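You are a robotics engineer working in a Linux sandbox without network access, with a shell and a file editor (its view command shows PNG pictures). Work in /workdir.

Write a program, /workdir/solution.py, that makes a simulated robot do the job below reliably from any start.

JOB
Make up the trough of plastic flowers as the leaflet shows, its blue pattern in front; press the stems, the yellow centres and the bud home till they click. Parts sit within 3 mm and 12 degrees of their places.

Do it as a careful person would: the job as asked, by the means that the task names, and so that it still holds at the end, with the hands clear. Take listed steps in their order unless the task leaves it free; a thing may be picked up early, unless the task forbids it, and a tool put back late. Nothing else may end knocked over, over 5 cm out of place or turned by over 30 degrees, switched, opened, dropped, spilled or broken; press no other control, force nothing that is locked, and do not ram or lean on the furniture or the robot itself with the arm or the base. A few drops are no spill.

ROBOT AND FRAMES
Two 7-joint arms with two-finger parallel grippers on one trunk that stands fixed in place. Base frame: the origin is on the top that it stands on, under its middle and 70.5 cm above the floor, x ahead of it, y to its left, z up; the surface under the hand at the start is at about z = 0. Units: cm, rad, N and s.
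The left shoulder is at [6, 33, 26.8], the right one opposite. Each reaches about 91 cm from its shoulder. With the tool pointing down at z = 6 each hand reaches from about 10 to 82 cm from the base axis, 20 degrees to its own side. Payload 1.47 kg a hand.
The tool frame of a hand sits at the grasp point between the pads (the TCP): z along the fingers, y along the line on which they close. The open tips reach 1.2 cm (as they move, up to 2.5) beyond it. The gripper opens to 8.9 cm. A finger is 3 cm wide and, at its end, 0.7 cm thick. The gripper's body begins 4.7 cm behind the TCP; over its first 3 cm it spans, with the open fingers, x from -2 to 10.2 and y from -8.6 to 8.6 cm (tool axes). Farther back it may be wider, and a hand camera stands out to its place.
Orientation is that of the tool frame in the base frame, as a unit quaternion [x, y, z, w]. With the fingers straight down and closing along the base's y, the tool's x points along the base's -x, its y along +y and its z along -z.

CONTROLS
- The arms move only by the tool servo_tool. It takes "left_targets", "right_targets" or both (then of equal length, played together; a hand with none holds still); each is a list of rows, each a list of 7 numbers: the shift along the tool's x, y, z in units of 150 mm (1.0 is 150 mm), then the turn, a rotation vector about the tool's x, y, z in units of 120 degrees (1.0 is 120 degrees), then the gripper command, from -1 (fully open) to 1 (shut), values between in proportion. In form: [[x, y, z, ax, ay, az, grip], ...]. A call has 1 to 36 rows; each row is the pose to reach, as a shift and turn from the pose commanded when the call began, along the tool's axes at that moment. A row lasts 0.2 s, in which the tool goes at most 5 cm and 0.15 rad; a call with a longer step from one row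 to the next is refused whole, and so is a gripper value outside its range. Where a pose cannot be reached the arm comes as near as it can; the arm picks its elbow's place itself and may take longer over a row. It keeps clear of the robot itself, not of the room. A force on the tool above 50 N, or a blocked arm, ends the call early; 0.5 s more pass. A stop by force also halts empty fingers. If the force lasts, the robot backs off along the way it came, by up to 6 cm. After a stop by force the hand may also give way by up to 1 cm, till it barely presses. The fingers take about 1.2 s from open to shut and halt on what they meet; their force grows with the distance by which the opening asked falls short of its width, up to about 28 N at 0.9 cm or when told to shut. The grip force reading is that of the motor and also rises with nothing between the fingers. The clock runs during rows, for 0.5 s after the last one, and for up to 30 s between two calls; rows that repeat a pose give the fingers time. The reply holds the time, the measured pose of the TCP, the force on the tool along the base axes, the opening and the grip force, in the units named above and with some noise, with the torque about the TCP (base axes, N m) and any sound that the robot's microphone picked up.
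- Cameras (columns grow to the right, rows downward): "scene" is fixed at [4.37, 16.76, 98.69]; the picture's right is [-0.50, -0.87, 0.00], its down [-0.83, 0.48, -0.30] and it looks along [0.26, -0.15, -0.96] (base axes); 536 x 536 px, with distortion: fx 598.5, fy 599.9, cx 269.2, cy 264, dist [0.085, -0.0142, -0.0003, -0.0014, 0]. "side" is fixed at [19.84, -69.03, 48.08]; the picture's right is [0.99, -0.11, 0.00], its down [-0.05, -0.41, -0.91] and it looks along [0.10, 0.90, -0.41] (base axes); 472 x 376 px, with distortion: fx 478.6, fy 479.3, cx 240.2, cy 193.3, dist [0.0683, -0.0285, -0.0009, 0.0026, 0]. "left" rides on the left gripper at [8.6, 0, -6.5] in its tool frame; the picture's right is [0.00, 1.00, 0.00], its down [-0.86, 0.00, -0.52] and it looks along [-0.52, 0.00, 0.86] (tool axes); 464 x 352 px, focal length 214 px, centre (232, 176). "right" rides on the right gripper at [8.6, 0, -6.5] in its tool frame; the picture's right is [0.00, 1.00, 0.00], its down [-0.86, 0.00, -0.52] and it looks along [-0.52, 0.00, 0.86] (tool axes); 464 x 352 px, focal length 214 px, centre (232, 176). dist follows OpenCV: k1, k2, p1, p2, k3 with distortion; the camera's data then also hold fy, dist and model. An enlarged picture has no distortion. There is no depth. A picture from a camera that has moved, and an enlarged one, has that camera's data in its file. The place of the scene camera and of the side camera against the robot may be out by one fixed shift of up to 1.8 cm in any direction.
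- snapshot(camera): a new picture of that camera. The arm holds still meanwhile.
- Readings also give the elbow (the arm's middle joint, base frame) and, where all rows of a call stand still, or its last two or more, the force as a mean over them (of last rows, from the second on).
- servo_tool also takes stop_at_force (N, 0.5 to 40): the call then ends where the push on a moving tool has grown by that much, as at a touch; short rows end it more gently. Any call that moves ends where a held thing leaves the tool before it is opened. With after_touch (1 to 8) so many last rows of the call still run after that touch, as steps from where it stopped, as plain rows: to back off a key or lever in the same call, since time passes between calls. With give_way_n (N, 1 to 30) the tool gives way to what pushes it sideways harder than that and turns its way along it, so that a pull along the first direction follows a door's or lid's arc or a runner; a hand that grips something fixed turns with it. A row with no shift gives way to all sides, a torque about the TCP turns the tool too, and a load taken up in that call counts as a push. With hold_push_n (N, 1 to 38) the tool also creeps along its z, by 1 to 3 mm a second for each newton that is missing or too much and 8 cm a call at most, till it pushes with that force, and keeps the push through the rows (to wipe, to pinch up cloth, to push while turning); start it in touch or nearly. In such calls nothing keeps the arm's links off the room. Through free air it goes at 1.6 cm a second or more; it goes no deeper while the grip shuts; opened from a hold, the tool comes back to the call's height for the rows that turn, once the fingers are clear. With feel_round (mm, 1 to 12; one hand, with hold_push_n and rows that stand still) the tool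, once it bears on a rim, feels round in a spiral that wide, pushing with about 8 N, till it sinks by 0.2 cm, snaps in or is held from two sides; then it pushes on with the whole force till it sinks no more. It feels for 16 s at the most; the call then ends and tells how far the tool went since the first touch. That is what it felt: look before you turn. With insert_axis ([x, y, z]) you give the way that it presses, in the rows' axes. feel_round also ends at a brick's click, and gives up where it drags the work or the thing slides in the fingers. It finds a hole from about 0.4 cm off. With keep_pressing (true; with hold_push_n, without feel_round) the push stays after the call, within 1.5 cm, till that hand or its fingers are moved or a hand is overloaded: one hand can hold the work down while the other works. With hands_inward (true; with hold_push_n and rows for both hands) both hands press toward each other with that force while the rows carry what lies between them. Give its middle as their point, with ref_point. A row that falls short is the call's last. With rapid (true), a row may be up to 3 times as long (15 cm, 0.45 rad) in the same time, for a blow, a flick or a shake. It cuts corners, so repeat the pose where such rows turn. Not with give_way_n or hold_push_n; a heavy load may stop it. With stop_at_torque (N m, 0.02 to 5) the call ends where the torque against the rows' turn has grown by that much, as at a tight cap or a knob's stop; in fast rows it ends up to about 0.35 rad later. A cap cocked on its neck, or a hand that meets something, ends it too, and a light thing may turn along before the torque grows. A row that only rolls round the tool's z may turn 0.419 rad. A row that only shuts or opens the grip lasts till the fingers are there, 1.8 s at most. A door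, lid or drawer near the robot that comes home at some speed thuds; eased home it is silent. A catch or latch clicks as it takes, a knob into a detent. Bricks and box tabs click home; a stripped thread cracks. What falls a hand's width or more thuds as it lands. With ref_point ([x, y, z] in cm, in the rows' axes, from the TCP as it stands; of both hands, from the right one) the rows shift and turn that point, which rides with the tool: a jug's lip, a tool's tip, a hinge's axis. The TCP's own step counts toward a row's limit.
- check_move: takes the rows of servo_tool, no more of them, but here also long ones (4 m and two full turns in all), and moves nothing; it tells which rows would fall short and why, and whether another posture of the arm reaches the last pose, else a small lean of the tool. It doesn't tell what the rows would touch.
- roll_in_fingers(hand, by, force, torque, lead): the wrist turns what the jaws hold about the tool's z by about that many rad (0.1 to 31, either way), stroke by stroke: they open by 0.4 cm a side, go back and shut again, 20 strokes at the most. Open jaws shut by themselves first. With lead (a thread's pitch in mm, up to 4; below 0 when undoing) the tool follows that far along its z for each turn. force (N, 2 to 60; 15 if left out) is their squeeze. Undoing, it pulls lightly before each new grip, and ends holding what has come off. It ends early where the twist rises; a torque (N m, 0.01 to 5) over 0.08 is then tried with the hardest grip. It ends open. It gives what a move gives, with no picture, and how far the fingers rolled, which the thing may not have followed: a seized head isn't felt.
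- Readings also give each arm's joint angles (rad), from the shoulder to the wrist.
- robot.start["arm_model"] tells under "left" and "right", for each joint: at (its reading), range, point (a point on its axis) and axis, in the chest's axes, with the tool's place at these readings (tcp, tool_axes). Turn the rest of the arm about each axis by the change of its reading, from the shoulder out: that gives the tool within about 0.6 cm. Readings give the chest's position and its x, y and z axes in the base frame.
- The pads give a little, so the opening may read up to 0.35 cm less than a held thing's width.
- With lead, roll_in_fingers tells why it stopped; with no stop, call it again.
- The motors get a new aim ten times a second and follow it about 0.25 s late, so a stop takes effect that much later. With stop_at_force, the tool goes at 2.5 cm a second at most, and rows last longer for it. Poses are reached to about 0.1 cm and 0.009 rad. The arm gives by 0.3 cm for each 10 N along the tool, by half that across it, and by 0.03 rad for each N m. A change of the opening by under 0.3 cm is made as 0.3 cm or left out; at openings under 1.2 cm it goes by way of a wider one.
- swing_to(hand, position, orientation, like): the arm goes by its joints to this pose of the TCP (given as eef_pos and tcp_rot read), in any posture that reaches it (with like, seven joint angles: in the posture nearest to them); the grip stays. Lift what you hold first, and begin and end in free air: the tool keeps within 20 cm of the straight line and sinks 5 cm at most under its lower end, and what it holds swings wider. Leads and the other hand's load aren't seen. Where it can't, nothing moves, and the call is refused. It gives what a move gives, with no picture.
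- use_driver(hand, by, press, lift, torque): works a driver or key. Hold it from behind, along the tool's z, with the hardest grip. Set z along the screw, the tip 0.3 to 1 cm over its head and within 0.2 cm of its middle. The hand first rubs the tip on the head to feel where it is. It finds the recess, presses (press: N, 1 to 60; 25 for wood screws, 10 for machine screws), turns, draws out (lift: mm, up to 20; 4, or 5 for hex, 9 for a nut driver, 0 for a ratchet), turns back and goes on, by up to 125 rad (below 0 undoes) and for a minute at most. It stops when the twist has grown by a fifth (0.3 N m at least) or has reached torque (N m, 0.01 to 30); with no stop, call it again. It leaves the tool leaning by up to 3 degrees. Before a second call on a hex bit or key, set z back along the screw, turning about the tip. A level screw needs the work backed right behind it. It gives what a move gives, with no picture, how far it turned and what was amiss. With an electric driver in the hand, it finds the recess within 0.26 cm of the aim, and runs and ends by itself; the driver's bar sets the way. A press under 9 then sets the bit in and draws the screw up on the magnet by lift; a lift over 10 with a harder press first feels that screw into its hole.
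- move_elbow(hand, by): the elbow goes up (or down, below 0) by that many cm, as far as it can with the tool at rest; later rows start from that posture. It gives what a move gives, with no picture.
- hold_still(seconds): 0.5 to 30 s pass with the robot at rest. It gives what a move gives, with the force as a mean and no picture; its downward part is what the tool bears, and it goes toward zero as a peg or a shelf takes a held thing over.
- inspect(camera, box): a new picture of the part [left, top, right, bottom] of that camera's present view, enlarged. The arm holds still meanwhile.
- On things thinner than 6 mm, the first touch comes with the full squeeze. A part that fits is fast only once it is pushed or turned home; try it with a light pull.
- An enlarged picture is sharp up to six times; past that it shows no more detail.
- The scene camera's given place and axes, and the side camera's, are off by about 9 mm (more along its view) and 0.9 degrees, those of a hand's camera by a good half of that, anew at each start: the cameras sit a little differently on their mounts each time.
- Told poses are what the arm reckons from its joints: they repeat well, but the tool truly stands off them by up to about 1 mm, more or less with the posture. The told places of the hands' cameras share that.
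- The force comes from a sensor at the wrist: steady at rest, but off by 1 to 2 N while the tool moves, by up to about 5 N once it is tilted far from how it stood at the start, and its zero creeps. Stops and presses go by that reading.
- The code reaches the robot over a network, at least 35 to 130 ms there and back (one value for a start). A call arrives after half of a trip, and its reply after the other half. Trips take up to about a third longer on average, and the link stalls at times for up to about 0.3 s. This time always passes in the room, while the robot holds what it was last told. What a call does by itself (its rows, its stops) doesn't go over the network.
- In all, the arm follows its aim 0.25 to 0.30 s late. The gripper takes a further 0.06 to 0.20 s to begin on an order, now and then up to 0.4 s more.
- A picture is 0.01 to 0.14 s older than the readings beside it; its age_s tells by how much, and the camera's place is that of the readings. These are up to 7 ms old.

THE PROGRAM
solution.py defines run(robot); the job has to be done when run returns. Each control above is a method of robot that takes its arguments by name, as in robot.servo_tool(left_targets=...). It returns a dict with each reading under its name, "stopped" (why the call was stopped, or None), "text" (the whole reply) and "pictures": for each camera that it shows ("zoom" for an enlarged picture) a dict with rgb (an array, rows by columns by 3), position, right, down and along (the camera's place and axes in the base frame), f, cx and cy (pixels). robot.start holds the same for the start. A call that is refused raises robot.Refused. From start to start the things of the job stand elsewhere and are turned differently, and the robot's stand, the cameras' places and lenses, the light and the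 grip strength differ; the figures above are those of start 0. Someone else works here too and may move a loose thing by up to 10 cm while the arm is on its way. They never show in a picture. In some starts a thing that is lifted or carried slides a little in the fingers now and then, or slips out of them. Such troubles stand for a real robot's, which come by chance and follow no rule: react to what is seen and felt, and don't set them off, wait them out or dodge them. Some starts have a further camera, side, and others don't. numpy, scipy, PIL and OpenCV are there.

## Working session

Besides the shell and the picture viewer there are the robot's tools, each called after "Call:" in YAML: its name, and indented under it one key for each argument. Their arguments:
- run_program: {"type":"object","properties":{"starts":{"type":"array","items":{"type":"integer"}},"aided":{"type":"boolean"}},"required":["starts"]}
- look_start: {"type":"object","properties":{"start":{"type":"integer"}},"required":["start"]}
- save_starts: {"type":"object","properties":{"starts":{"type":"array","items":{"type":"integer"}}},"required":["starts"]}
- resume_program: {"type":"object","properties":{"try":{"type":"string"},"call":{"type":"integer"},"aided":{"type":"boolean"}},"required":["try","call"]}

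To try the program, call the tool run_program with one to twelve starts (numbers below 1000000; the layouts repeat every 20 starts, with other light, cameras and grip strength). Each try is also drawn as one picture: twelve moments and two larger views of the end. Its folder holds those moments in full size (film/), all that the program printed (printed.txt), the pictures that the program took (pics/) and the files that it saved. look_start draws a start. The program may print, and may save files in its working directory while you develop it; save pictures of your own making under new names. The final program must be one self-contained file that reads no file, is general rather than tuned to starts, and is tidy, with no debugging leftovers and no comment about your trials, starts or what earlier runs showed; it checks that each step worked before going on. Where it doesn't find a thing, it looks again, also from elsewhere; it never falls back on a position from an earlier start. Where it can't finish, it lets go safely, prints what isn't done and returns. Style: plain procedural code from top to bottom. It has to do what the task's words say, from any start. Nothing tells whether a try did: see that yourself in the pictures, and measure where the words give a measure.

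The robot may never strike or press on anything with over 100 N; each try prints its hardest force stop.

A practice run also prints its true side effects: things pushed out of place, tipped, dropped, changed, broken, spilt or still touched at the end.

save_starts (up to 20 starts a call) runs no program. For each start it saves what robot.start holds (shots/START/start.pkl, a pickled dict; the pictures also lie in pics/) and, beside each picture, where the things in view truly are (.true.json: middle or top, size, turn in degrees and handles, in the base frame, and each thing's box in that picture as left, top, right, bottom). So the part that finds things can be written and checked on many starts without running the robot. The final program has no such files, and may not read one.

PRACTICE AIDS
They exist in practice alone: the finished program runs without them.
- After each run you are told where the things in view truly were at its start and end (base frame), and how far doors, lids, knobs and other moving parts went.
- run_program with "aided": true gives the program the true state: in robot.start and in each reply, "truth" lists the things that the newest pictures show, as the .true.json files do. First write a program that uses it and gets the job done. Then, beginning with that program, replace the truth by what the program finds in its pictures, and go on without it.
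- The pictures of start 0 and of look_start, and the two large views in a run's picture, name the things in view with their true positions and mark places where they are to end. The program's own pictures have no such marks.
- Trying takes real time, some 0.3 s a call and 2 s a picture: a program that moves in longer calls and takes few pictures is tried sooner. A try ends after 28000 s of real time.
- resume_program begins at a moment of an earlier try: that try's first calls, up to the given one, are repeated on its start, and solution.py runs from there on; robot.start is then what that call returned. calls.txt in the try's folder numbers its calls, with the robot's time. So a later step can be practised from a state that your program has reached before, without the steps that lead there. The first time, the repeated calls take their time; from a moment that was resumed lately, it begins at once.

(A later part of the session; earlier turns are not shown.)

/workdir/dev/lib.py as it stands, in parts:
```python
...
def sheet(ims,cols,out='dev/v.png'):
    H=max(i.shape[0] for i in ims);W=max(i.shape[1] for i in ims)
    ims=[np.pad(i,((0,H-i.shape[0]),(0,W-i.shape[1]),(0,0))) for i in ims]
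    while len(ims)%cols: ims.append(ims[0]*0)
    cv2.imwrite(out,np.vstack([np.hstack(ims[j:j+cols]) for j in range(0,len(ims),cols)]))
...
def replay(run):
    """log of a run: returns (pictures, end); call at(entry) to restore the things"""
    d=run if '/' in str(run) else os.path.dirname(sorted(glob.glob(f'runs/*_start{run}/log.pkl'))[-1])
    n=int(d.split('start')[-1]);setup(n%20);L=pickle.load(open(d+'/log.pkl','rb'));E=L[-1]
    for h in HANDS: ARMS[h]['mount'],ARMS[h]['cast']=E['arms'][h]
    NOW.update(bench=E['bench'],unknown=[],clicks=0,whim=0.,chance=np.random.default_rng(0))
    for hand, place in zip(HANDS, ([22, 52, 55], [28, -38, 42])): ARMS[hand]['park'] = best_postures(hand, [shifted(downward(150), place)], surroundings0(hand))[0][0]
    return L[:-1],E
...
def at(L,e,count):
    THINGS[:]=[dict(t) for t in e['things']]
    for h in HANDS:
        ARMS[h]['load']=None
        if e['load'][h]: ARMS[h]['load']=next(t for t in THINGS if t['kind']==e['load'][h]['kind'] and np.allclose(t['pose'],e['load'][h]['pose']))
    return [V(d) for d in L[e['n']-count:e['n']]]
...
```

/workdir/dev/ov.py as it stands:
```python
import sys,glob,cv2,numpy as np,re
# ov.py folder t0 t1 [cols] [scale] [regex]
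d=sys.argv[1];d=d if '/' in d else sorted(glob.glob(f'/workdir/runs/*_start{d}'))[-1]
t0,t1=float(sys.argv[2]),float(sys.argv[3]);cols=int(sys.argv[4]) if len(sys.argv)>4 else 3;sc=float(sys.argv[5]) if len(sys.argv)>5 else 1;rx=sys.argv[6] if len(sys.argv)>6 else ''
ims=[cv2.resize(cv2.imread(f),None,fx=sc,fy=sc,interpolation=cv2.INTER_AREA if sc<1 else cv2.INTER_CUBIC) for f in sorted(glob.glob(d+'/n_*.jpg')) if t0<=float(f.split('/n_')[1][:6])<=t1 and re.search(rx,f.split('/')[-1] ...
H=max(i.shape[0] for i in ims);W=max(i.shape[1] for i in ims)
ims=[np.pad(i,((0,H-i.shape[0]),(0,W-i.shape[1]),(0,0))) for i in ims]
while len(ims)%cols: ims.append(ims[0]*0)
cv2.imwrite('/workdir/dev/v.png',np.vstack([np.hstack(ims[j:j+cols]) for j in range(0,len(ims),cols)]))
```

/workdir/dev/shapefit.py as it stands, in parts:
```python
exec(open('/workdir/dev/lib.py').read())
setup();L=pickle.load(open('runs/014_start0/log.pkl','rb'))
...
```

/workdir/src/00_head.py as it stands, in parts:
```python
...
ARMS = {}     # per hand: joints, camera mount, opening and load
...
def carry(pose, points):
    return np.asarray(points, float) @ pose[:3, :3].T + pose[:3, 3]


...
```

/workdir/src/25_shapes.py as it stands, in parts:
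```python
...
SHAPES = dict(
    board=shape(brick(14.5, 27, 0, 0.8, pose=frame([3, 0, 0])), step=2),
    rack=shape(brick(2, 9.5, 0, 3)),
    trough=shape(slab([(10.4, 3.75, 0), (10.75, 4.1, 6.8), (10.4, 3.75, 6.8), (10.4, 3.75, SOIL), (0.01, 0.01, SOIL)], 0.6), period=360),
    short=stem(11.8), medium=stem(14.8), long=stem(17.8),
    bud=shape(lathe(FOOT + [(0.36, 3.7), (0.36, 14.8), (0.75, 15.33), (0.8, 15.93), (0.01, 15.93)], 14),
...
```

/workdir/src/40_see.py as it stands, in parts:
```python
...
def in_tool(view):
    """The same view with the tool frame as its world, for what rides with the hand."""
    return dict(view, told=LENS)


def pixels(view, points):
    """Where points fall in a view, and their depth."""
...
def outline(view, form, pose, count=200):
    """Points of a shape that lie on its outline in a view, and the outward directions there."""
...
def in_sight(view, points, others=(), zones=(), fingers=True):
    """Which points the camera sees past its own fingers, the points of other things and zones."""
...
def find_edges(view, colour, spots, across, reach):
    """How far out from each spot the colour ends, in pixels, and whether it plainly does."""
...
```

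```bash
cd /workdir; awk '$1>960' runs/023_start23/notes.txt | grep -v 'TEXT\|SWING\|examine-calyx\|pin-' | cut -c1-150 | awk '/thread/{n++; if(n>3) next} !/thread/{n=0} {print}' | tail -n +12 | head -120
```

```text
1036 thread (0, 0) left -0.05 entry 2.49 lean 1 yaw 30 off [-0.01  0.03] [-0.2 -0.1  1.1]
1047 examine-large s0.93 [30.22 13.27 20.9 ] d [-0.04  0.03 -0.01] r [0. 1. 0.] T1
1047 SEAT large 1 [-0.03 -0.05 -0.01] T1 spin 0 False
1064 examine-small s0.97 [21.62  2.07  1.68] d [-0.06 -0.01 -0.02] r [-0. -0. -3.] T0
1073 GRIP small red right c9 lean 0 yaw 167 w3.98 gap 3.96 F12.9 [ 0.1 -0.1  0.1] off [-0.07 -0.    0.07] seat
1078 squash [1, np.float64(0.9941098456598277)] [np.float64(0.81), np.float64(0.84)]
1078 grasp-small s0.84 [-0.06  0.03  3.66] d [-0.01  0.07  0.05] r [0. 1. 1.] gap 3.96
1096 squash [1, np.float64(0.9941098456598277)] [np.float64(0.78), np.float64(0.79)]
1096 grasp-small s0.79 [-0.11  0.05  3.69] d [-0.05  0.02  0.03] r [ 0. -2.  1.] gap 3.96
1103 thread (0, 0) left -0.18 entry 0.89 lean 2 yaw 290 off [-0.02  0.02] [ 0.1  0.  -0.7]
1113 examine-small s0.00 [30.17 20.77 15.27] d [0. 0. 0.] r [0. 0. 0.] T0
1113 SEAT small 0 [0. 0. 0.] T0 spin 0 False
1128 examine-small s0.86 [44.48 -2.23  1.68] d [-0.02 -0.05 -0.01] r [-1.  0. -1.] T1
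1135 GRIP small orange right c7 lean -14 yaw 254 w4.00 gap 3.96 F11.4 [ 0.3 -0.1 -0.3] off [ 0.02 -0.04 -0.04] seat
1138 squash [1, np.float64(0.9891435962265943)] [np.float64(0.73), np.float64(0.78)]
1138 grasp-small s0.78 [0.89 0.03 3.24] d [-0.01 -0.01  0.  ] r [-0.  0. -0.] gap 3.96
1153 squash [1, np.float64(0.9891435962265943)] [np.float64(0.5), np.float64(0.54)]
1153 grasp-small s0.54 [0.92 0.08 3.2 ] d [ 0.03  0.05 -0.04] r [1. 1. 2.] gap 3.96
1153 grasp-small s0.80 [0.26 0.07 4.04] d [-0.63  0.04  0.8 ] r [  0. -12.   2.] gap 3.96
1160 thread (0, 0) left 0.85 entry 1.49 lean -4 yaw 38 off [0.07 0.02] [ 0.   0.2 -0.2]
1164 thread (1, 0) left 0.83 entry 1.49 lean -4 yaw 38 off [0. 0.] [0.3 0.1 0.1]
1169 thread (-1, 0) left 0.85 entry 1.49 lean -4 yaw 38 off [0.02 0.05] [ 0.   0.5 -0.1]
1214 TROUBLE the part does not go on
1227 down [42.59 -7.02  0.77] lean -4 yaw 290 [ 0.3  0.1 -0.4]
1269 found [] []
1287 examine-small s0.88 [42.89 -7.25  1.69] d [ 0.29 -0.23 -0.01] r [ 0. -0.  2.] T0
1293 GRIP small orange left c7 lean 0 yaw 254 w3.98 gap 3.96 F12.1 [-0.1  0.6  1.2] off [-0.03  0.03 -0.01] seat
1296 squash [1, np.float64(0.9941098456598277)] [np.float64(0.84), np.float64(0.83)]
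1296 grasp-small s0.84 [ 0.02 -0.01  3.56] d [0.01 0.04 0.03] r [0. 1. 1.] gap 3.96
1309 squash [1, np.float64(0.9941098456598277)] [np.float64(0.76), np.float64(0.75)]
1309 grasp-small s0.76 [0.   0.02 3.57] d [-0.02  0.03  0.01] r [-0. -1.  1.] gap 3.96
1316 thread (0, 0) left -0.09 entry 0.89 lean 0 yaw 290 off [-0.01 -0.07] [0.2 0.3 0.3]
1326 examine-small s0.00 [30.27  5.85 18.31] d [0. 0. 0.] r [0. 0. 0.] T0
1326 SEAT small 2 [0. 0. 0.] T0 spin 0 False
1339 examine-small s0.76 [35.48 -2.18  1.69] d [-0.02  0.04 -0.  ] r [ 0. -0. -3.] T0
1346 GRIP small pink left c7 lean -15 yaw 326 w4.00 gap 3.96 F10.6 [0.5 0.7 1.5] off [0.02 0.   0.06] seat
1349 squash [1, np.float64(0.9891435962265943)] [np.float64(0.6), np.float64(0.62)]
1349 grasp-small s0.62 [0.92 0.05 3.34] d [-0. -0.  0.] r [0. 0. 1.] gap 3.96
1366 squash [1, np.float64(0.9891435962265943)] [np.float64(0.52), np.float64(0.59)]
1366 grasp-small s0.59 [0.93 0.05 3.31] d [ 0.    0.01 -0.03] r [0. 1. 0.] gap 3.96
1372 thread (0, 0) left -0.03 entry 0.69 lean -16 yaw 38 off [0.01 0.02] [0.2 0.7 0.4]
1382 examine-small s0.00 [30.15 13.28 21.31] d [0. 0. 0.] r [0. 0. 0.] T0
1382 SEAT small 1 [0. 0. 0.] T0 spin 0 False
1403 examine-centre s1.00 [21.41 22.69  1.61] d [-0.09  0.03  0.24] r [-1.  1. -0.] T88
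1412 GRIP centre yellow left c24 lean 2 yaw 30 w1.61 gap 1.56 F28.2 [0.  0.5 0.4] off [-0.   -0.04  0.02] stage
1417 grasp-centre s0.83 [-0.18 -0.    2.17] d [ 0.  -0.   0.1] r [ 0. -1.  0.] gap 1.56
1419 REFUSED swing_to was refused: it found no way there; nothing moved [ 1.78 -0.7  -0.54  2.24  2.77 -1.55 -1.24] [ 1.    0.05 -0.27  2.38  1.15 -0.
1422 REFUSED swing_to was refused: it found no way there; nothing moved [ 1.04 -0.52 -0.4   2.47  1.18 -0.76 -0.65] [0.62 0.17 0.46 2.03 0.38 0.41 0.2
1432 down [37.71 -5.51  1.5 ] lean 0 yaw 330 [0.2 0.5 0.4]
1462 examine-centre s0.94 [38.53 -6.05  1.6 ] d [-0.04 -0.05  0.1 ] r [-1. -2. -1.] T89
1470 GRIP centre yellow right c14 lean 1 yaw 330 w1.61 gap 1.56 F28.3 [ 0.3  0.  -1.2] off [ 0.01  0.01 -0.02] stage
1473 grasp-centre s1.00 [-2.51  0.03  2.18] d [-0.02  0.03  0.14] r [ 0.  1. -1.] gap 1.56
1487 down [23.11 -6.9   0.77] lean 59 yaw 180 [ 0.1 -0.2 -0.9]
1502 examine-centre s0.96 [23.63 -6.96  1.74] d [ 0.52 -0.06 -0.02] r [ -0.  -1. -17.] T1
1510 GRIP centre yellow right c6 lean 14 yaw 178 w1.61 gap 1.6 F28.2 [ 0.5  0.  -1.3] off [0.06 0.06 0.  ] seat
1513 grasp-centre s0.98 [-1.37  0.01  3.36] d [-0.06  0.02  0.03] r [-0. -2.  1.] gap 1.6
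1529 grasp-centre s0.95 [-1.37  0.02  3.37] d [0.   0.   0.01] r [-1.  0.  2.] gap 1.6
1536 thread (0, 0) left 0.07 entry 1.14 lean 17 yaw 124 off [ 0.05 -0.  ] [ 0.4 -1.2  1.6]
1559 push 13 False [-1.6 -3.  39.3] [ 0.04  0.07 -0.51]
1572 examine-centre s0.06 [30.19 20.74 16.25] d [-0.02 -0.03  0.28] r [ 0. -0.  3.] T0
1572 TROUBLE the yellow centre is not where it was
1611 found [] [('centre', 'yellow')]
1632 examine-centre s0.88 [20.23 33.25  1.7 ] d [ 0.29 -0.11  0.06] r [  21.  -12. -178.] T82
1640 GRIP centre yellow left c19 lean -7 yaw 331 w1.61 gap 1.56 F28.0 [-0.1  0.8  0.3] off [-0.02 -0.05  0.08] stage
1643 grasp-centre s0.77 [-2.32  0.16  2.54] d [0.04 0.16 0.14] r [-1.  1. -7.] gap 1.56
1646 REFUSED swing_to was refused: it found no way there; nothing moved [ 1.32 -0.13 -0.7   2.67  2.15 -0.77 -1.37] [ 0.6  -0.15  0.29  2.1   0.96 -0.
1658 down [38.08 -6.21  0.77] lean 44 yaw 25 [-0.3  0.9  0.6]
1687 examine-centre s0.99 [39.55 -6.14  1.59] d [ 1.48  0.07 -0.17] r [-110.  -47.  121.] T89
1705 examine-centre s0.99 [39.54 -6.15  1.58] d [-0.02 -0.01 -0.01] r [ 1. -2.  0.] T91
1712 GRIP centre yellow right c15 lean 46 yaw 17 w1.61 gap 1.56 F28.2 [ 0.4 -0.3 -1.1] off [-0.01  0.02  0.  ] stage
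1715 grasp-centre s1.00 [-0.08  0.    2.93] d [-0.05  0.    0.05] r [ 0. -2. -0.] gap 1.56
1715 REFUSED swing_to was refused: it found no way there; nothing moved [ 1.01  0.35  0.07  2.8   0.8  -0.83 -0.01] [ 0.16 -0.77  0.64  2.75  0.2   0.
1727 down [39.07 -5.99  0.77] lean -13 yaw 0 [ 0.2 -0.1 -1. ]
1760 examine-centre s1.01 [39.31 -5.87  1.73] d [ 0.23  0.12 -0.03] r [ 1. -1. 90.] T1
1768 GRIP centre yellow left c8 lean -1 yaw 299 w1.61 gap 1.56 F27.6 [0.2 0.7 0.3] off [-0.02 -0.    0.07] seat
1771 grasp-centre s0.90 [-0.03 -0.    3.53] d [-0.05  0.    0.01] r [-0. -1. -1.] gap 1.56
1786 grasp-centre s0.98 [-0.   -0.01  3.52] d [ 0.03 -0.   -0.01] r [0. 1. 0.] gap 1.56
1790 thread (0, 0) left 1.97 entry 0.69 lean 0 yaw 44 off [ 0.08 -0.07] [-0.1  0.7  0.8]
1795 thread (1, 0) left 1.94 entry 0.69 lean 0 yaw 44 off [ 0.   -0.01] [0.1 0.6 1.1]
1799 thread (-1, 0) left 1.90 entry 0.69 lean 0 yaw 44 off [-0.    0.03] [0.  1.1 1. ]
1844 TROUBLE the part does not go on
1855 down [38.49 -6.    0.77] lean 0 yaw 89 [0.  1.  0.3]
1902 found [] [('centre', 'yellow')]
1921 examine-centre s1.02 [38.55 -5.98  1.72] d [ 0.06  0.02 -0.04] r [-1.  0. 73.] T1
1930 GRIP centre yellow left c10 lean 14 yaw 178 w1.61 gap 1.56 F27.6 [0.3 0.9 0.5] off [-0.07  0.01  0.02] seat
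1933 grasp-centre s1.00 [-1.49  0.01  3.34] d [-0.06  0.01  0.02] r [ 1. -2. -5.] gap 1.56
1953 grasp-centre s1.00 [-1.48  0.01  3.35] d [ 0.01 -0.01  0.01] r [-0.  0.  2.] gap 1.56
1957 thread (0, 0) left 2.04 entry 0.84 lean 16 yaw 57 off [ 0.06 -0.09] [0.2 1.3 1.5]
1962 thread (1, 0) left 2.02 entry 0.84 lean 16 yaw 57 off [ 0.01 -0.06] [0.2 1.1 1.3]
1966 thread (-1, 0) left 1.99 entry 0.84 lean 16 yaw 57 off [ 0.06 -0.01] [0.3 0.7 0.8]
2011 TROUBLE the part does not go on
```

```bash
cd /workdir; grep 'large' runs/023_start23/notes.txt | cut -c1-150 | head -20; grep -A1 'GRIP large' runs/023_start23/notes.txt | grep squash; awk '$1>1500 && $1<1580' runs/023_start23/notes.txt | grep -v TEXT | cut -c1-150;  python dev/ov.py 23 1070 1580 5 0.8 'grasp-small|_(1113|1326|1382)...examine|1529|1572|152.*pin'
```

```text
876 examine-large s0.88 [17.54 -9.62  1.27] d [-0.  -0.1  0. ] r [ 1. -0.  0.] T18
882 GRIP large red right c8 lean 2 yaw 10 w6.00 gap 5.76 F7.3 [-0.3 -0.4  1.1] off [-0.05  0.03  0.06] seat
886 grasp-large s0.76 [0.54 0.01 2.89] d [0.01 0.01 0.1 ] r [-0.  0. -0.] gap 5.76
900 grasp-large s0.78 [0.56 0.01 2.88] d [ 0.02  0.   -0.01] r [-0.  0.  0.] gap 5.76
920 examine-large s0.90 [30.11 20.81 14.88] d [-0.02  0.02  0.  ] r [ 1.  0. -0.] T1
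920 SEAT large 0 [-0.04 -0.03  0.  ] T1 spin -0 False
936 examine-large s0.84 [42.52 -9.81  1.88] d [ 0.03 -0.01 -0.03] r [ 0. -0. -0.] T0
943 GRIP large orange right c5 lean -15 yaw 152 w5.72 gap 5.72 F13.8 [-0.4 -0.6  2.3] off [ 0.02 -0.07  0.11] seat
946 grasp-large s0.73 [0.61 0.02 2.86] d [ 0.02  0.02 -0.01] r [0. 1. 1.] gap 5.72
968 grasp-large s0.78 [0.61 0.02 2.88] d [-0.   -0.01  0.01] r [-0. -0. -0.] gap 5.72
988 examine-large s0.87 [30.19  5.85 17.86] d [-0.01  0.05 -0.05] r [0. 1. 1.] T1
988 SEAT large 2 [-0.05 -0.02 -0.05] T1 spin 1 False
1000 examine-large s0.94 [35.27 -9.91  1.85] d [-0.08 -0.   -0.05] r [-1.  1.  1.] T1
1007 GRIP large pink right c2 lean 1 yaw 268 w5.72 gap 5.56 F9.7 [0.2 0.1 0.2] off [-0.04  0.    0.08] seat
1010 grasp-large s0.59 [-0.06  0.07  3.15] d [-0.07  0.06  0.03] r [ 0. -2.  1.] gap 5.56
1027 grasp-large s0.90 [-0.04  0.02  3.2 ] d [ 0.02 -0.05  0.06] r [ 0.  1. -1.] gap 5.56
1047 examine-large s0.93 [30.22 13.27 20.9 ] d [-0.04  0.03 -0.01] r [0. 1. 0.] T1
1047 SEAT large 1 [-0.03 -0.05 -0.01] T1 spin 0 False
1502 examine-centre s0.96 [23.63 -6.96  1.74] d [ 0.52 -0.06 -0.02] r [ -0.  -1. -17.] T1
1510 GRIP centre yellow right c6 lean 14 yaw 178 w1.61 gap 1.6 F28.2 [ 0.5  0.  -1.3] off [0.06 0.06 0.  ] seat
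1513 grasp-centre s0.98 [-1.37  0.01  3.36] d [-0.06  0.02  0.03] r [-0. -2.  1.] gap 1.6
1527 pin-short s1.00 [30.21 20.78 16.26] d [0.04 0.01 0.03] r [-0.  0. -0.] 
1529 grasp-centre s0.95 [-1.37  0.02  3.37] d [0.   0.   0.01] r [-1.  0.  2.] gap 1.6
1536 thread (0, 0) left 0.07 entry 1.14 lean 17 yaw 124 off [ 0.05 -0.  ] [ 0.4 -1.2  1.6]
1559 push 13 False [-1.6 -3.  39.3] [ 0.04  0.07 -0.51]
1572 examine-centre s0.06 [30.19 20.74 16.25] d [-0.02 -0.03  0.28] r [ 0. -0.  3.] T0
1572 TROUBLE the yellow centre is not where it was
```

View /workdir/dev/v.png

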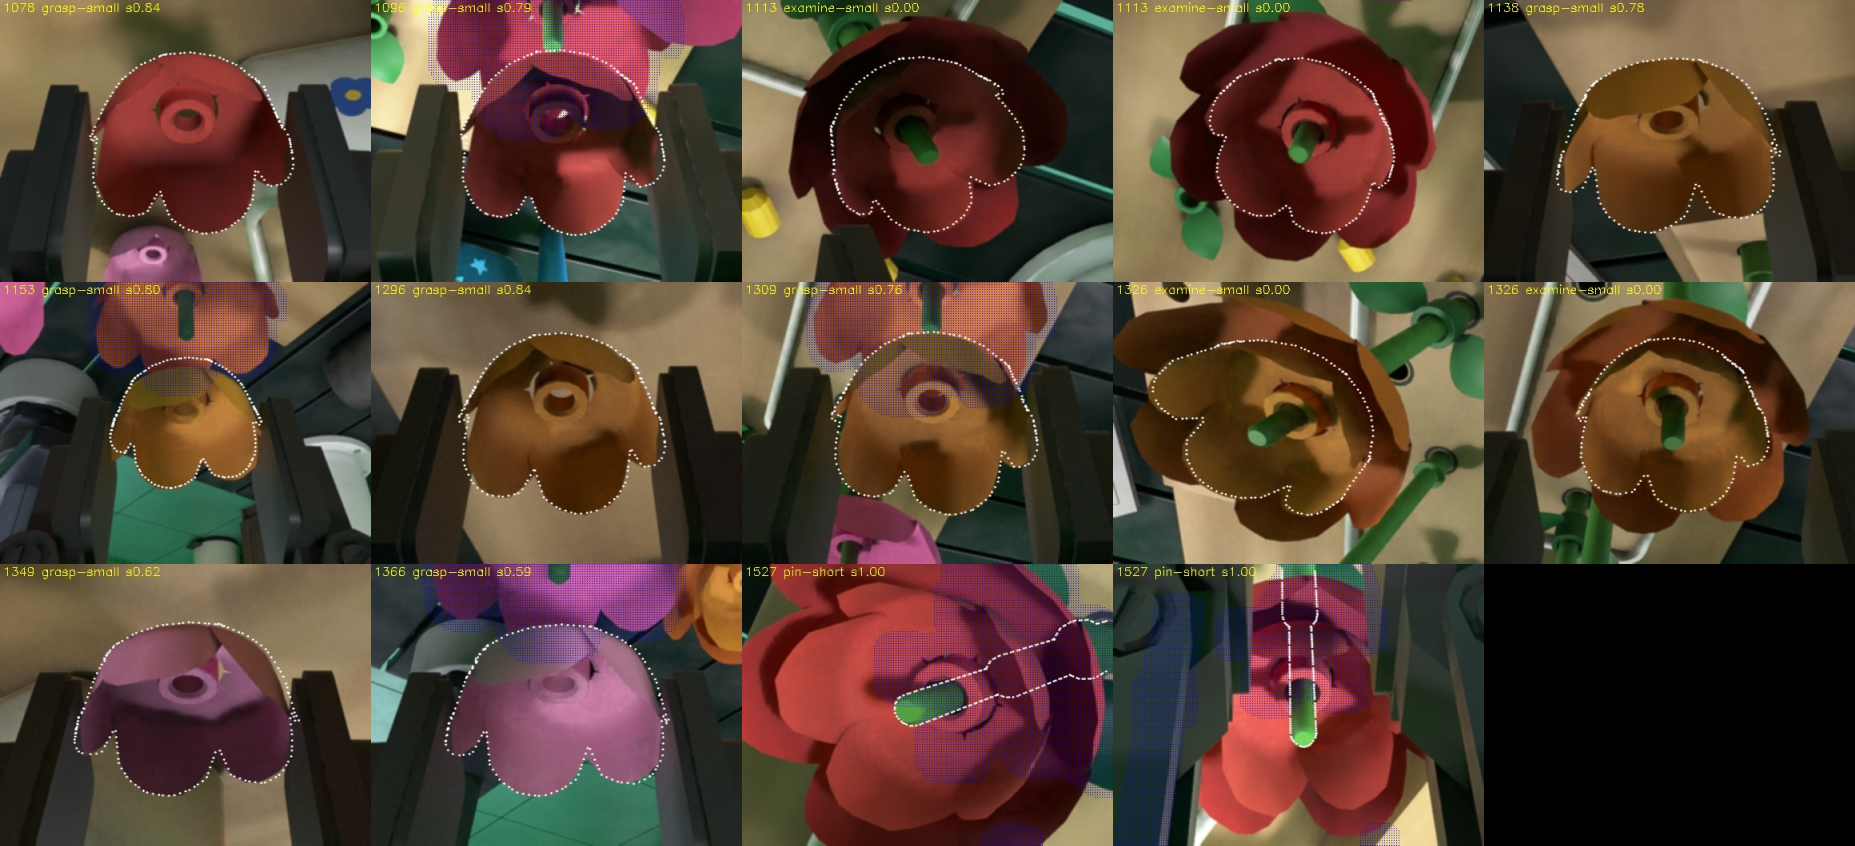

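```bash
cd /workdir; python dev/ov.py 23 1400 2016 6 0.66 'centre|178...._pin|195...._pin'; ls runs/023_start23/film | head -20; cat runs/023_start23/printed.txt | tail -3
```

```text
00_0s.png
01_46s.png
02_109s.png
03_192s.png
04_303s.png
05_470s.png
06_680s.png
07_838s.png
08_1034s.png
09_1343s.png
10_1657s.png
11_2016s.png
1572 the yellow centre is not where it was
1844 the part does not go on
2011 the part does not go on
```

View /workdir/dev/v.png

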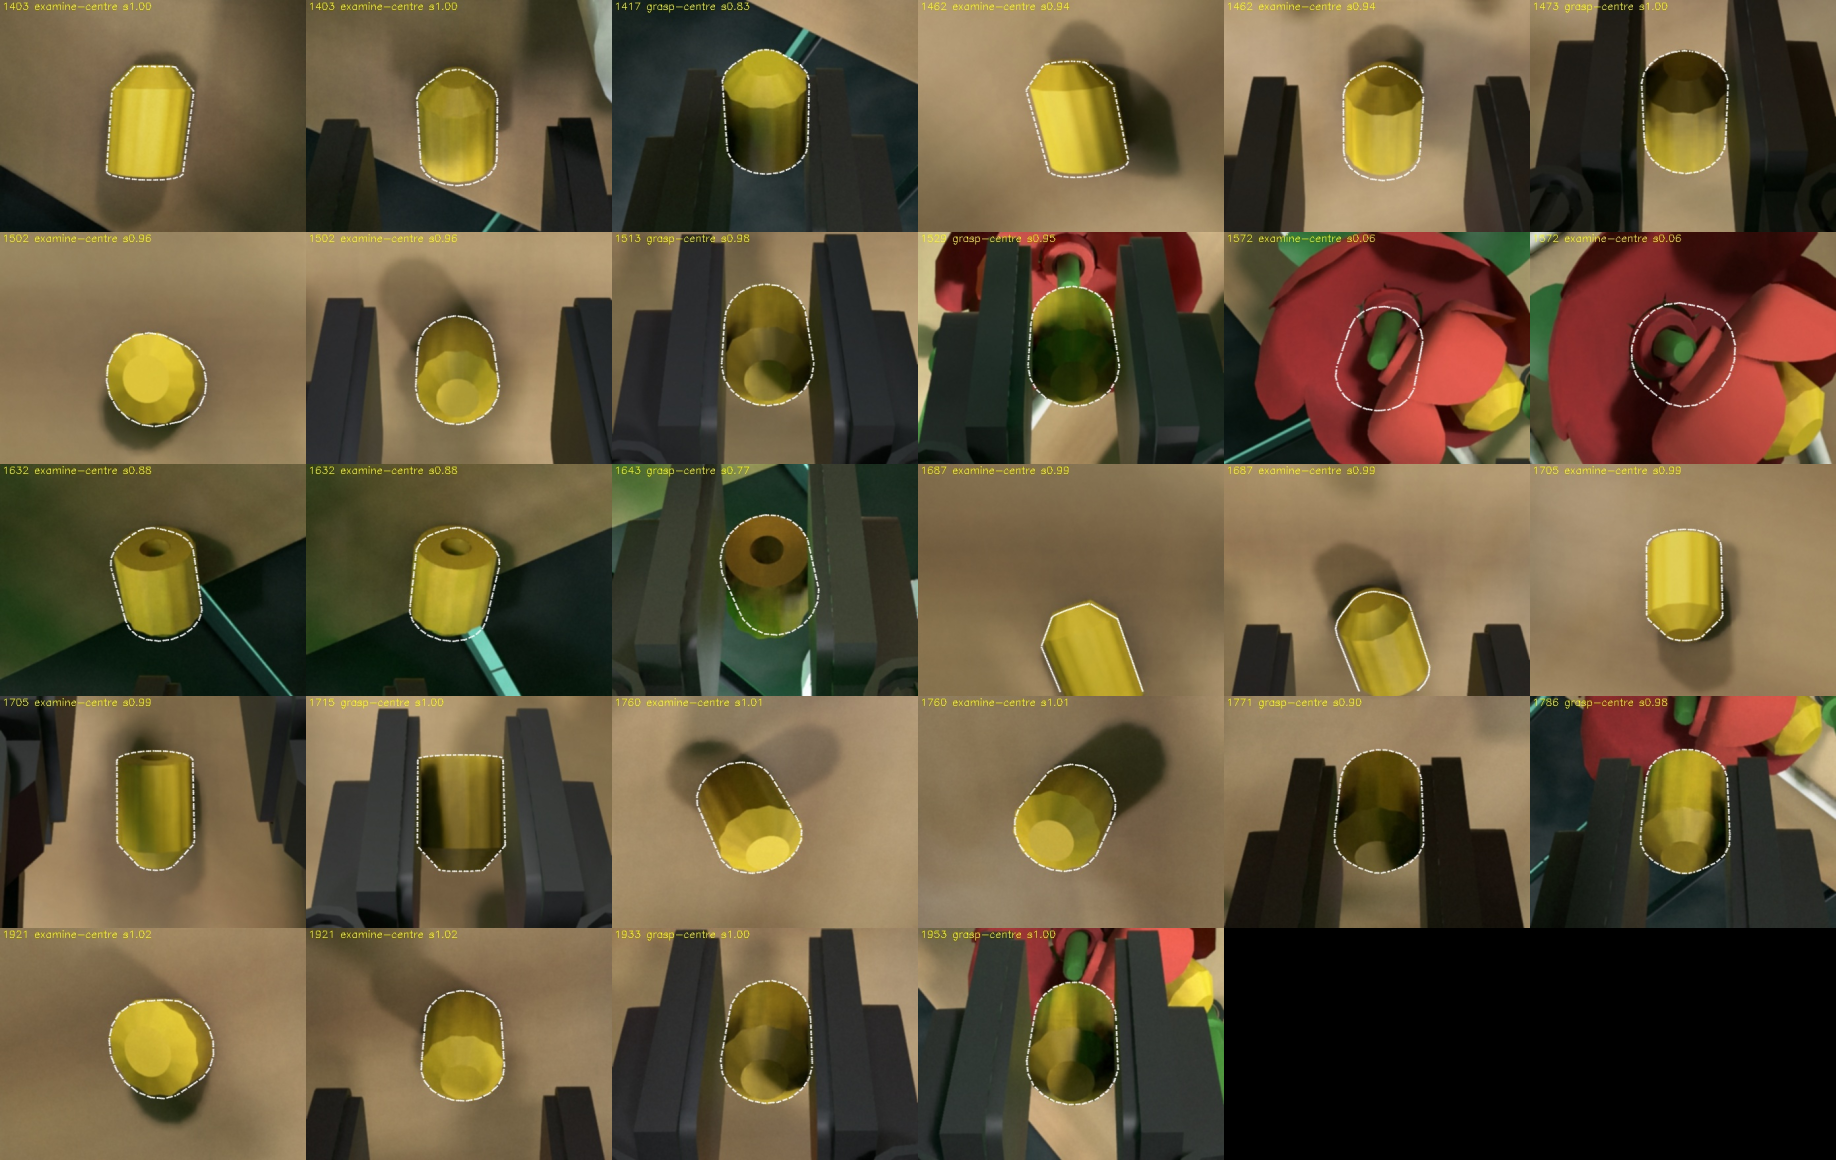

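View /workdir/runs/023_start23/film.png

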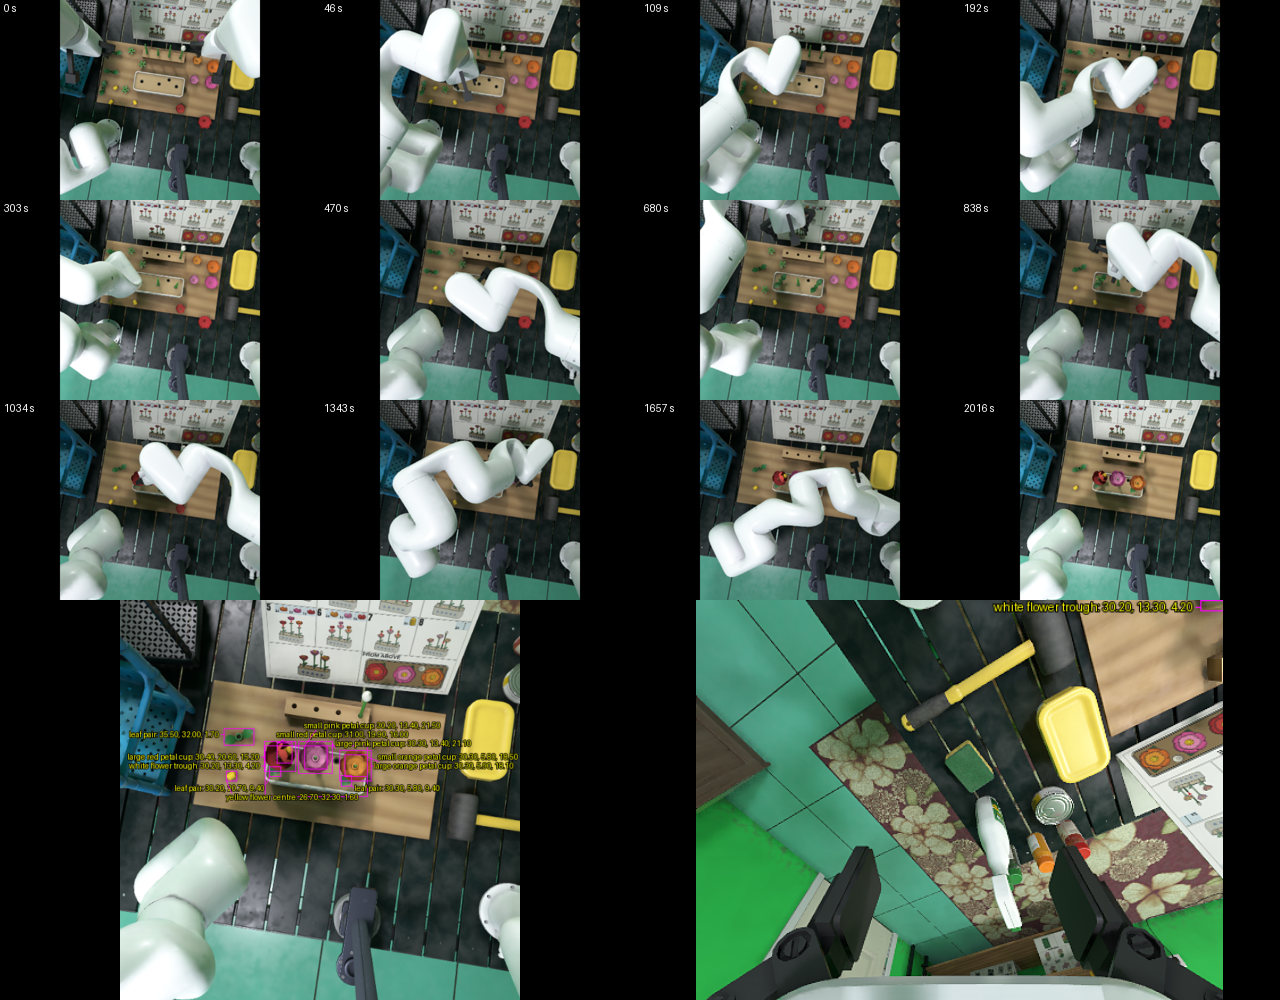

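```bash
cd /workdir; export OMP_NUM_THREADS=1 OPENBLAS_NUM_THREADS=1; cat dev/shapefit.py | head -70; cat > dev/r7.py <<'E'
exec(open('/workdir/dev/lib.py').read())
L,E=replay(23);ims=[]
def resid(view,form,colour,pose,k=1.4):
    im=(255*(np.clip(view['smooth'][:,:,::-1],0,255)/255)**.7).astype(np.uint8);im=cv2.resize(im,None,fx=k,fy=k,interpolation=cv2.INTER_CUBIC)
    pts,ac=outline(view,form,pose)[:2];P=carry(pose,pts);fr=in_sight(view,P);sp,dp=pixels(view,P);size=dp/view['f']
    gap,plain=find_edges(view,colour,sp,ac,int(0.15/size.mean()))
    for u,f,g,p,s in zip(sp,fr,gap,plain,size):
        c=(255,0,0) if not f else (0,0,0) if not p else (255,255,255) if abs(g)*s<0.04+s else (0,255,255) if g>0 else (0,255,0)
        cv2.circle(im,tuple(np.round(((u+.5)*k-.5)*8).astype(int).tolist()),10,c,-1,cv2.LINE_AA,3)
    return im
for e in E['views']:
    if e['tag'].startswith(('grasp-small','grasp-large')) and round(e['time']) in(886,946,1010,1138,1349,1366):
        v=at(L,e,1)[0];ld=ARMS[v['hand']]['load'];ims.append(resid(in_tool(v),SHAPES[ld['kind']],ld['colour'],e['pose']))
sheet(ims,3)
E
python dev/r7.py
```

```text
exec(open('/workdir/dev/lib.py').read())
setup();L=pickle.load(open('runs/014_start0/log.pkl','rb'))
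kind=sys.argv[1]
INIT=dict(
 calyx=(5,'green',[.66,1.2,.29],[[.6,.6,.08,0,0],[.85,.72,.27,0,.03],[1.15,.87,.33,0,.04],[1.45,1.02,.25,0,.03],[1.62,1.12,.06,0,0]],[((15,16,17,18,19),[17.7,18.4,0],-109),((21,),None,-109),((22,23),None,-109)]),
 leaf=(2,'green',[.7,1.3,.5],[[.7,.6,.1,0,0],[1.1,.9,.7,0,.1],[1.7,1.2,1.1,0,.2],[2.4,1.45,1.1,0,.2],[3.1,1.6,.6,0,.1],[3.6,1.6,.03,0,0]],[((4,5,6),[42.5,30.5,.8],-90)]),
 large=(6,'pink',[.55,.7,.29],[[.65,.25,.3,.07,0],[1.5,.35,.95,.3,0],[2.3,.6,1.4,.45,0],[2.7,1.1,1.5,.45,0],[2.9,1.7,1.2,.25,0],[2.97,2.1,.75,.1,0],[3.0,2.3,.15,0,0]],[((37,38,39,40,41,42),[33.5,-14.8,.8],-90),((43,44,45,46,47,48,49),None,-90)]),
 small=(5,'pink',[.55,.7,.29],[[.65,.25,.35,.1,0],[1.2,.3,.8,.3,0],[1.7,.5,1.15,.45,0],[1.9,.9,1.25,.45,0],[2.0,1.4,1.05,.28,0],[2.05,1.75,.65,.1,0],[2.05,1.9,.12,0,0]],[((50,51,52,53,54,55),[36.1,-8.1,.8],-5),((56,57,58,59,60,61,62),None,-5)]))
n,colour,hub,ribs,groups=INIT[kind]
x0=np.r_[hub,np.ravel(ribs)];x=x0.copy()
if os.path.exists(f'dev/{kind}.npy'): x=np.load(f'dev/{kind}.npy')
def pieces(x): return tube(*x[:3])+petals(n,x[3:].reshape(-1,5))
form=shape(pieces(x))
views=[];poses=[]
def tl(d): return frame(d['read']['left_eef_pos'],Rotation.from_quat(d['read']['left_tcp_rot']).as_matrix())
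table=frame(groups[0][1])@turned('z',groups[0][2])
pre={'calyx':20,'large':42,'small':55}.get(kind)
for g,(idx,p,yaw) in enumerate(groups):
    vs=[V(L[i]) for i in idx]
    if p is not None:
        P,q=fit(form,colour,table,vs);table=P;print(ps(P),q);ps_=[P]*len(vs)
    else:
        ps_=[tl(L[i])@inv(tl(L[pre]))@table for i in idx]
    for i,v,P in zip(idx,vs,ps_):
        if p is None: P,q=fit(form,colour,P,[v],doubt=(.2,.2,.2,3,3,3))
        v['group']=g if p is not None else -1;v['i']=i;views.append(v);poses.append(P)
def hidden(v,pts):
    if v['hand']=='left': return in_sight(v,pts,())
    u=dict(v);T=tl(L[v['i']]);o=carry(inv(T),eye(v)[:3,3]);rays=carry(inv(T),pts)-o+1e-9
    bl=finger_blocks(L[v['i']]['read']['left_finger_gap'])+[-.25,.25];h=np.sort((bl[None]-o[:,None])/rays[:,None,:,None],axis=3)
    e,l=h[...,0].max(2),h[...,1].min(2);return ~((e<l)&(e<1)).any(1)
nv=len(views);d=np.zeros(6+6*nv);base=list(poses)
def place(k,d): return nudged(nudged(base[k],d[:6]) if views[k]['group']==0 else base[k],d[6+6*k:12+6*k])
for it,reach in enumerate((.3,.3,.2,.2,.15,.12,.1,.08,.08,.06,.06)):
    form=shape(pieces(x));obs=[]
    for k,v in enumerate(views):
        P=place(k,d);pts,ac,ed,sh=outline(v,form,P,300);m=hidden(v,carry(P,pts));pts,ac,ed,sh=pts[m],ac[m],ed[m],sh[m]
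        u,z=pixels(v,carry(P,pts));s=z/v['f'];gap,ok=find_edges(v,colour,u,ac,int(max(3,reach/s.mean())))
        obs.append((ed[ok],sh[ok],ac[ok],(u+gap[:,None]*ac)[ok],s[ok]))
    def res(y,split=False):
        pts=np.vstack([p for p,_ in pieces(y[:len(x)])]);d=y[len(x):];out=[]
        for k,(v,(ed,sh,ac,u,s)) in enumerate(zip(views,obs)):
            out.append(((pixels(v,carry(place(k,d),pts[ed[:,0]]*(1-sh)+pts[ed[:,1]]*sh))[0]-u)*ac).sum(1)*s)
        if split: return out
        r=np.concatenate(out)/0.015;r=np.sign(r)*np.sqrt(np.log1p(r*r))
        pr=[d[6+6*k:12+6*k]/([.01,.01,.01,.001,.001,.001] if v['group']==0 else [.1,.1,.1,.02,.02,.02]) for k,v in enumerate(views)]
        top=pts[:,2].max()-dict(calyx=1.2,leaf=1.72,large=2.33,small=1.9)[kind]
        return np.r_[r,(y[:len(x)]-x0)/0.12,(y[:len(x)]-x)/0.06,np.ravel(pr),top/0.01]
    y=least_squares(res,np.r_[x,d],max_nfev=6).x;x,d=y[:len(x)],y[len(x):]
print('rms',[round(float(np.median(abs(r)))*10,2) for r in res(y,True)]);print(x[:3].round(2).tolist(),x[3:].reshape(-1,5).round(2).tolist());print(ps(place(0,d)))
np.save(f'dev/{kind}.npy',x);form=shape(pieces(x));print(np.ptp(form['points'],axis=0))
sheet([draw(v,form,place(k,d),text=str(v['i'])) for k,v in enumerate(views)][:12],4)
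```

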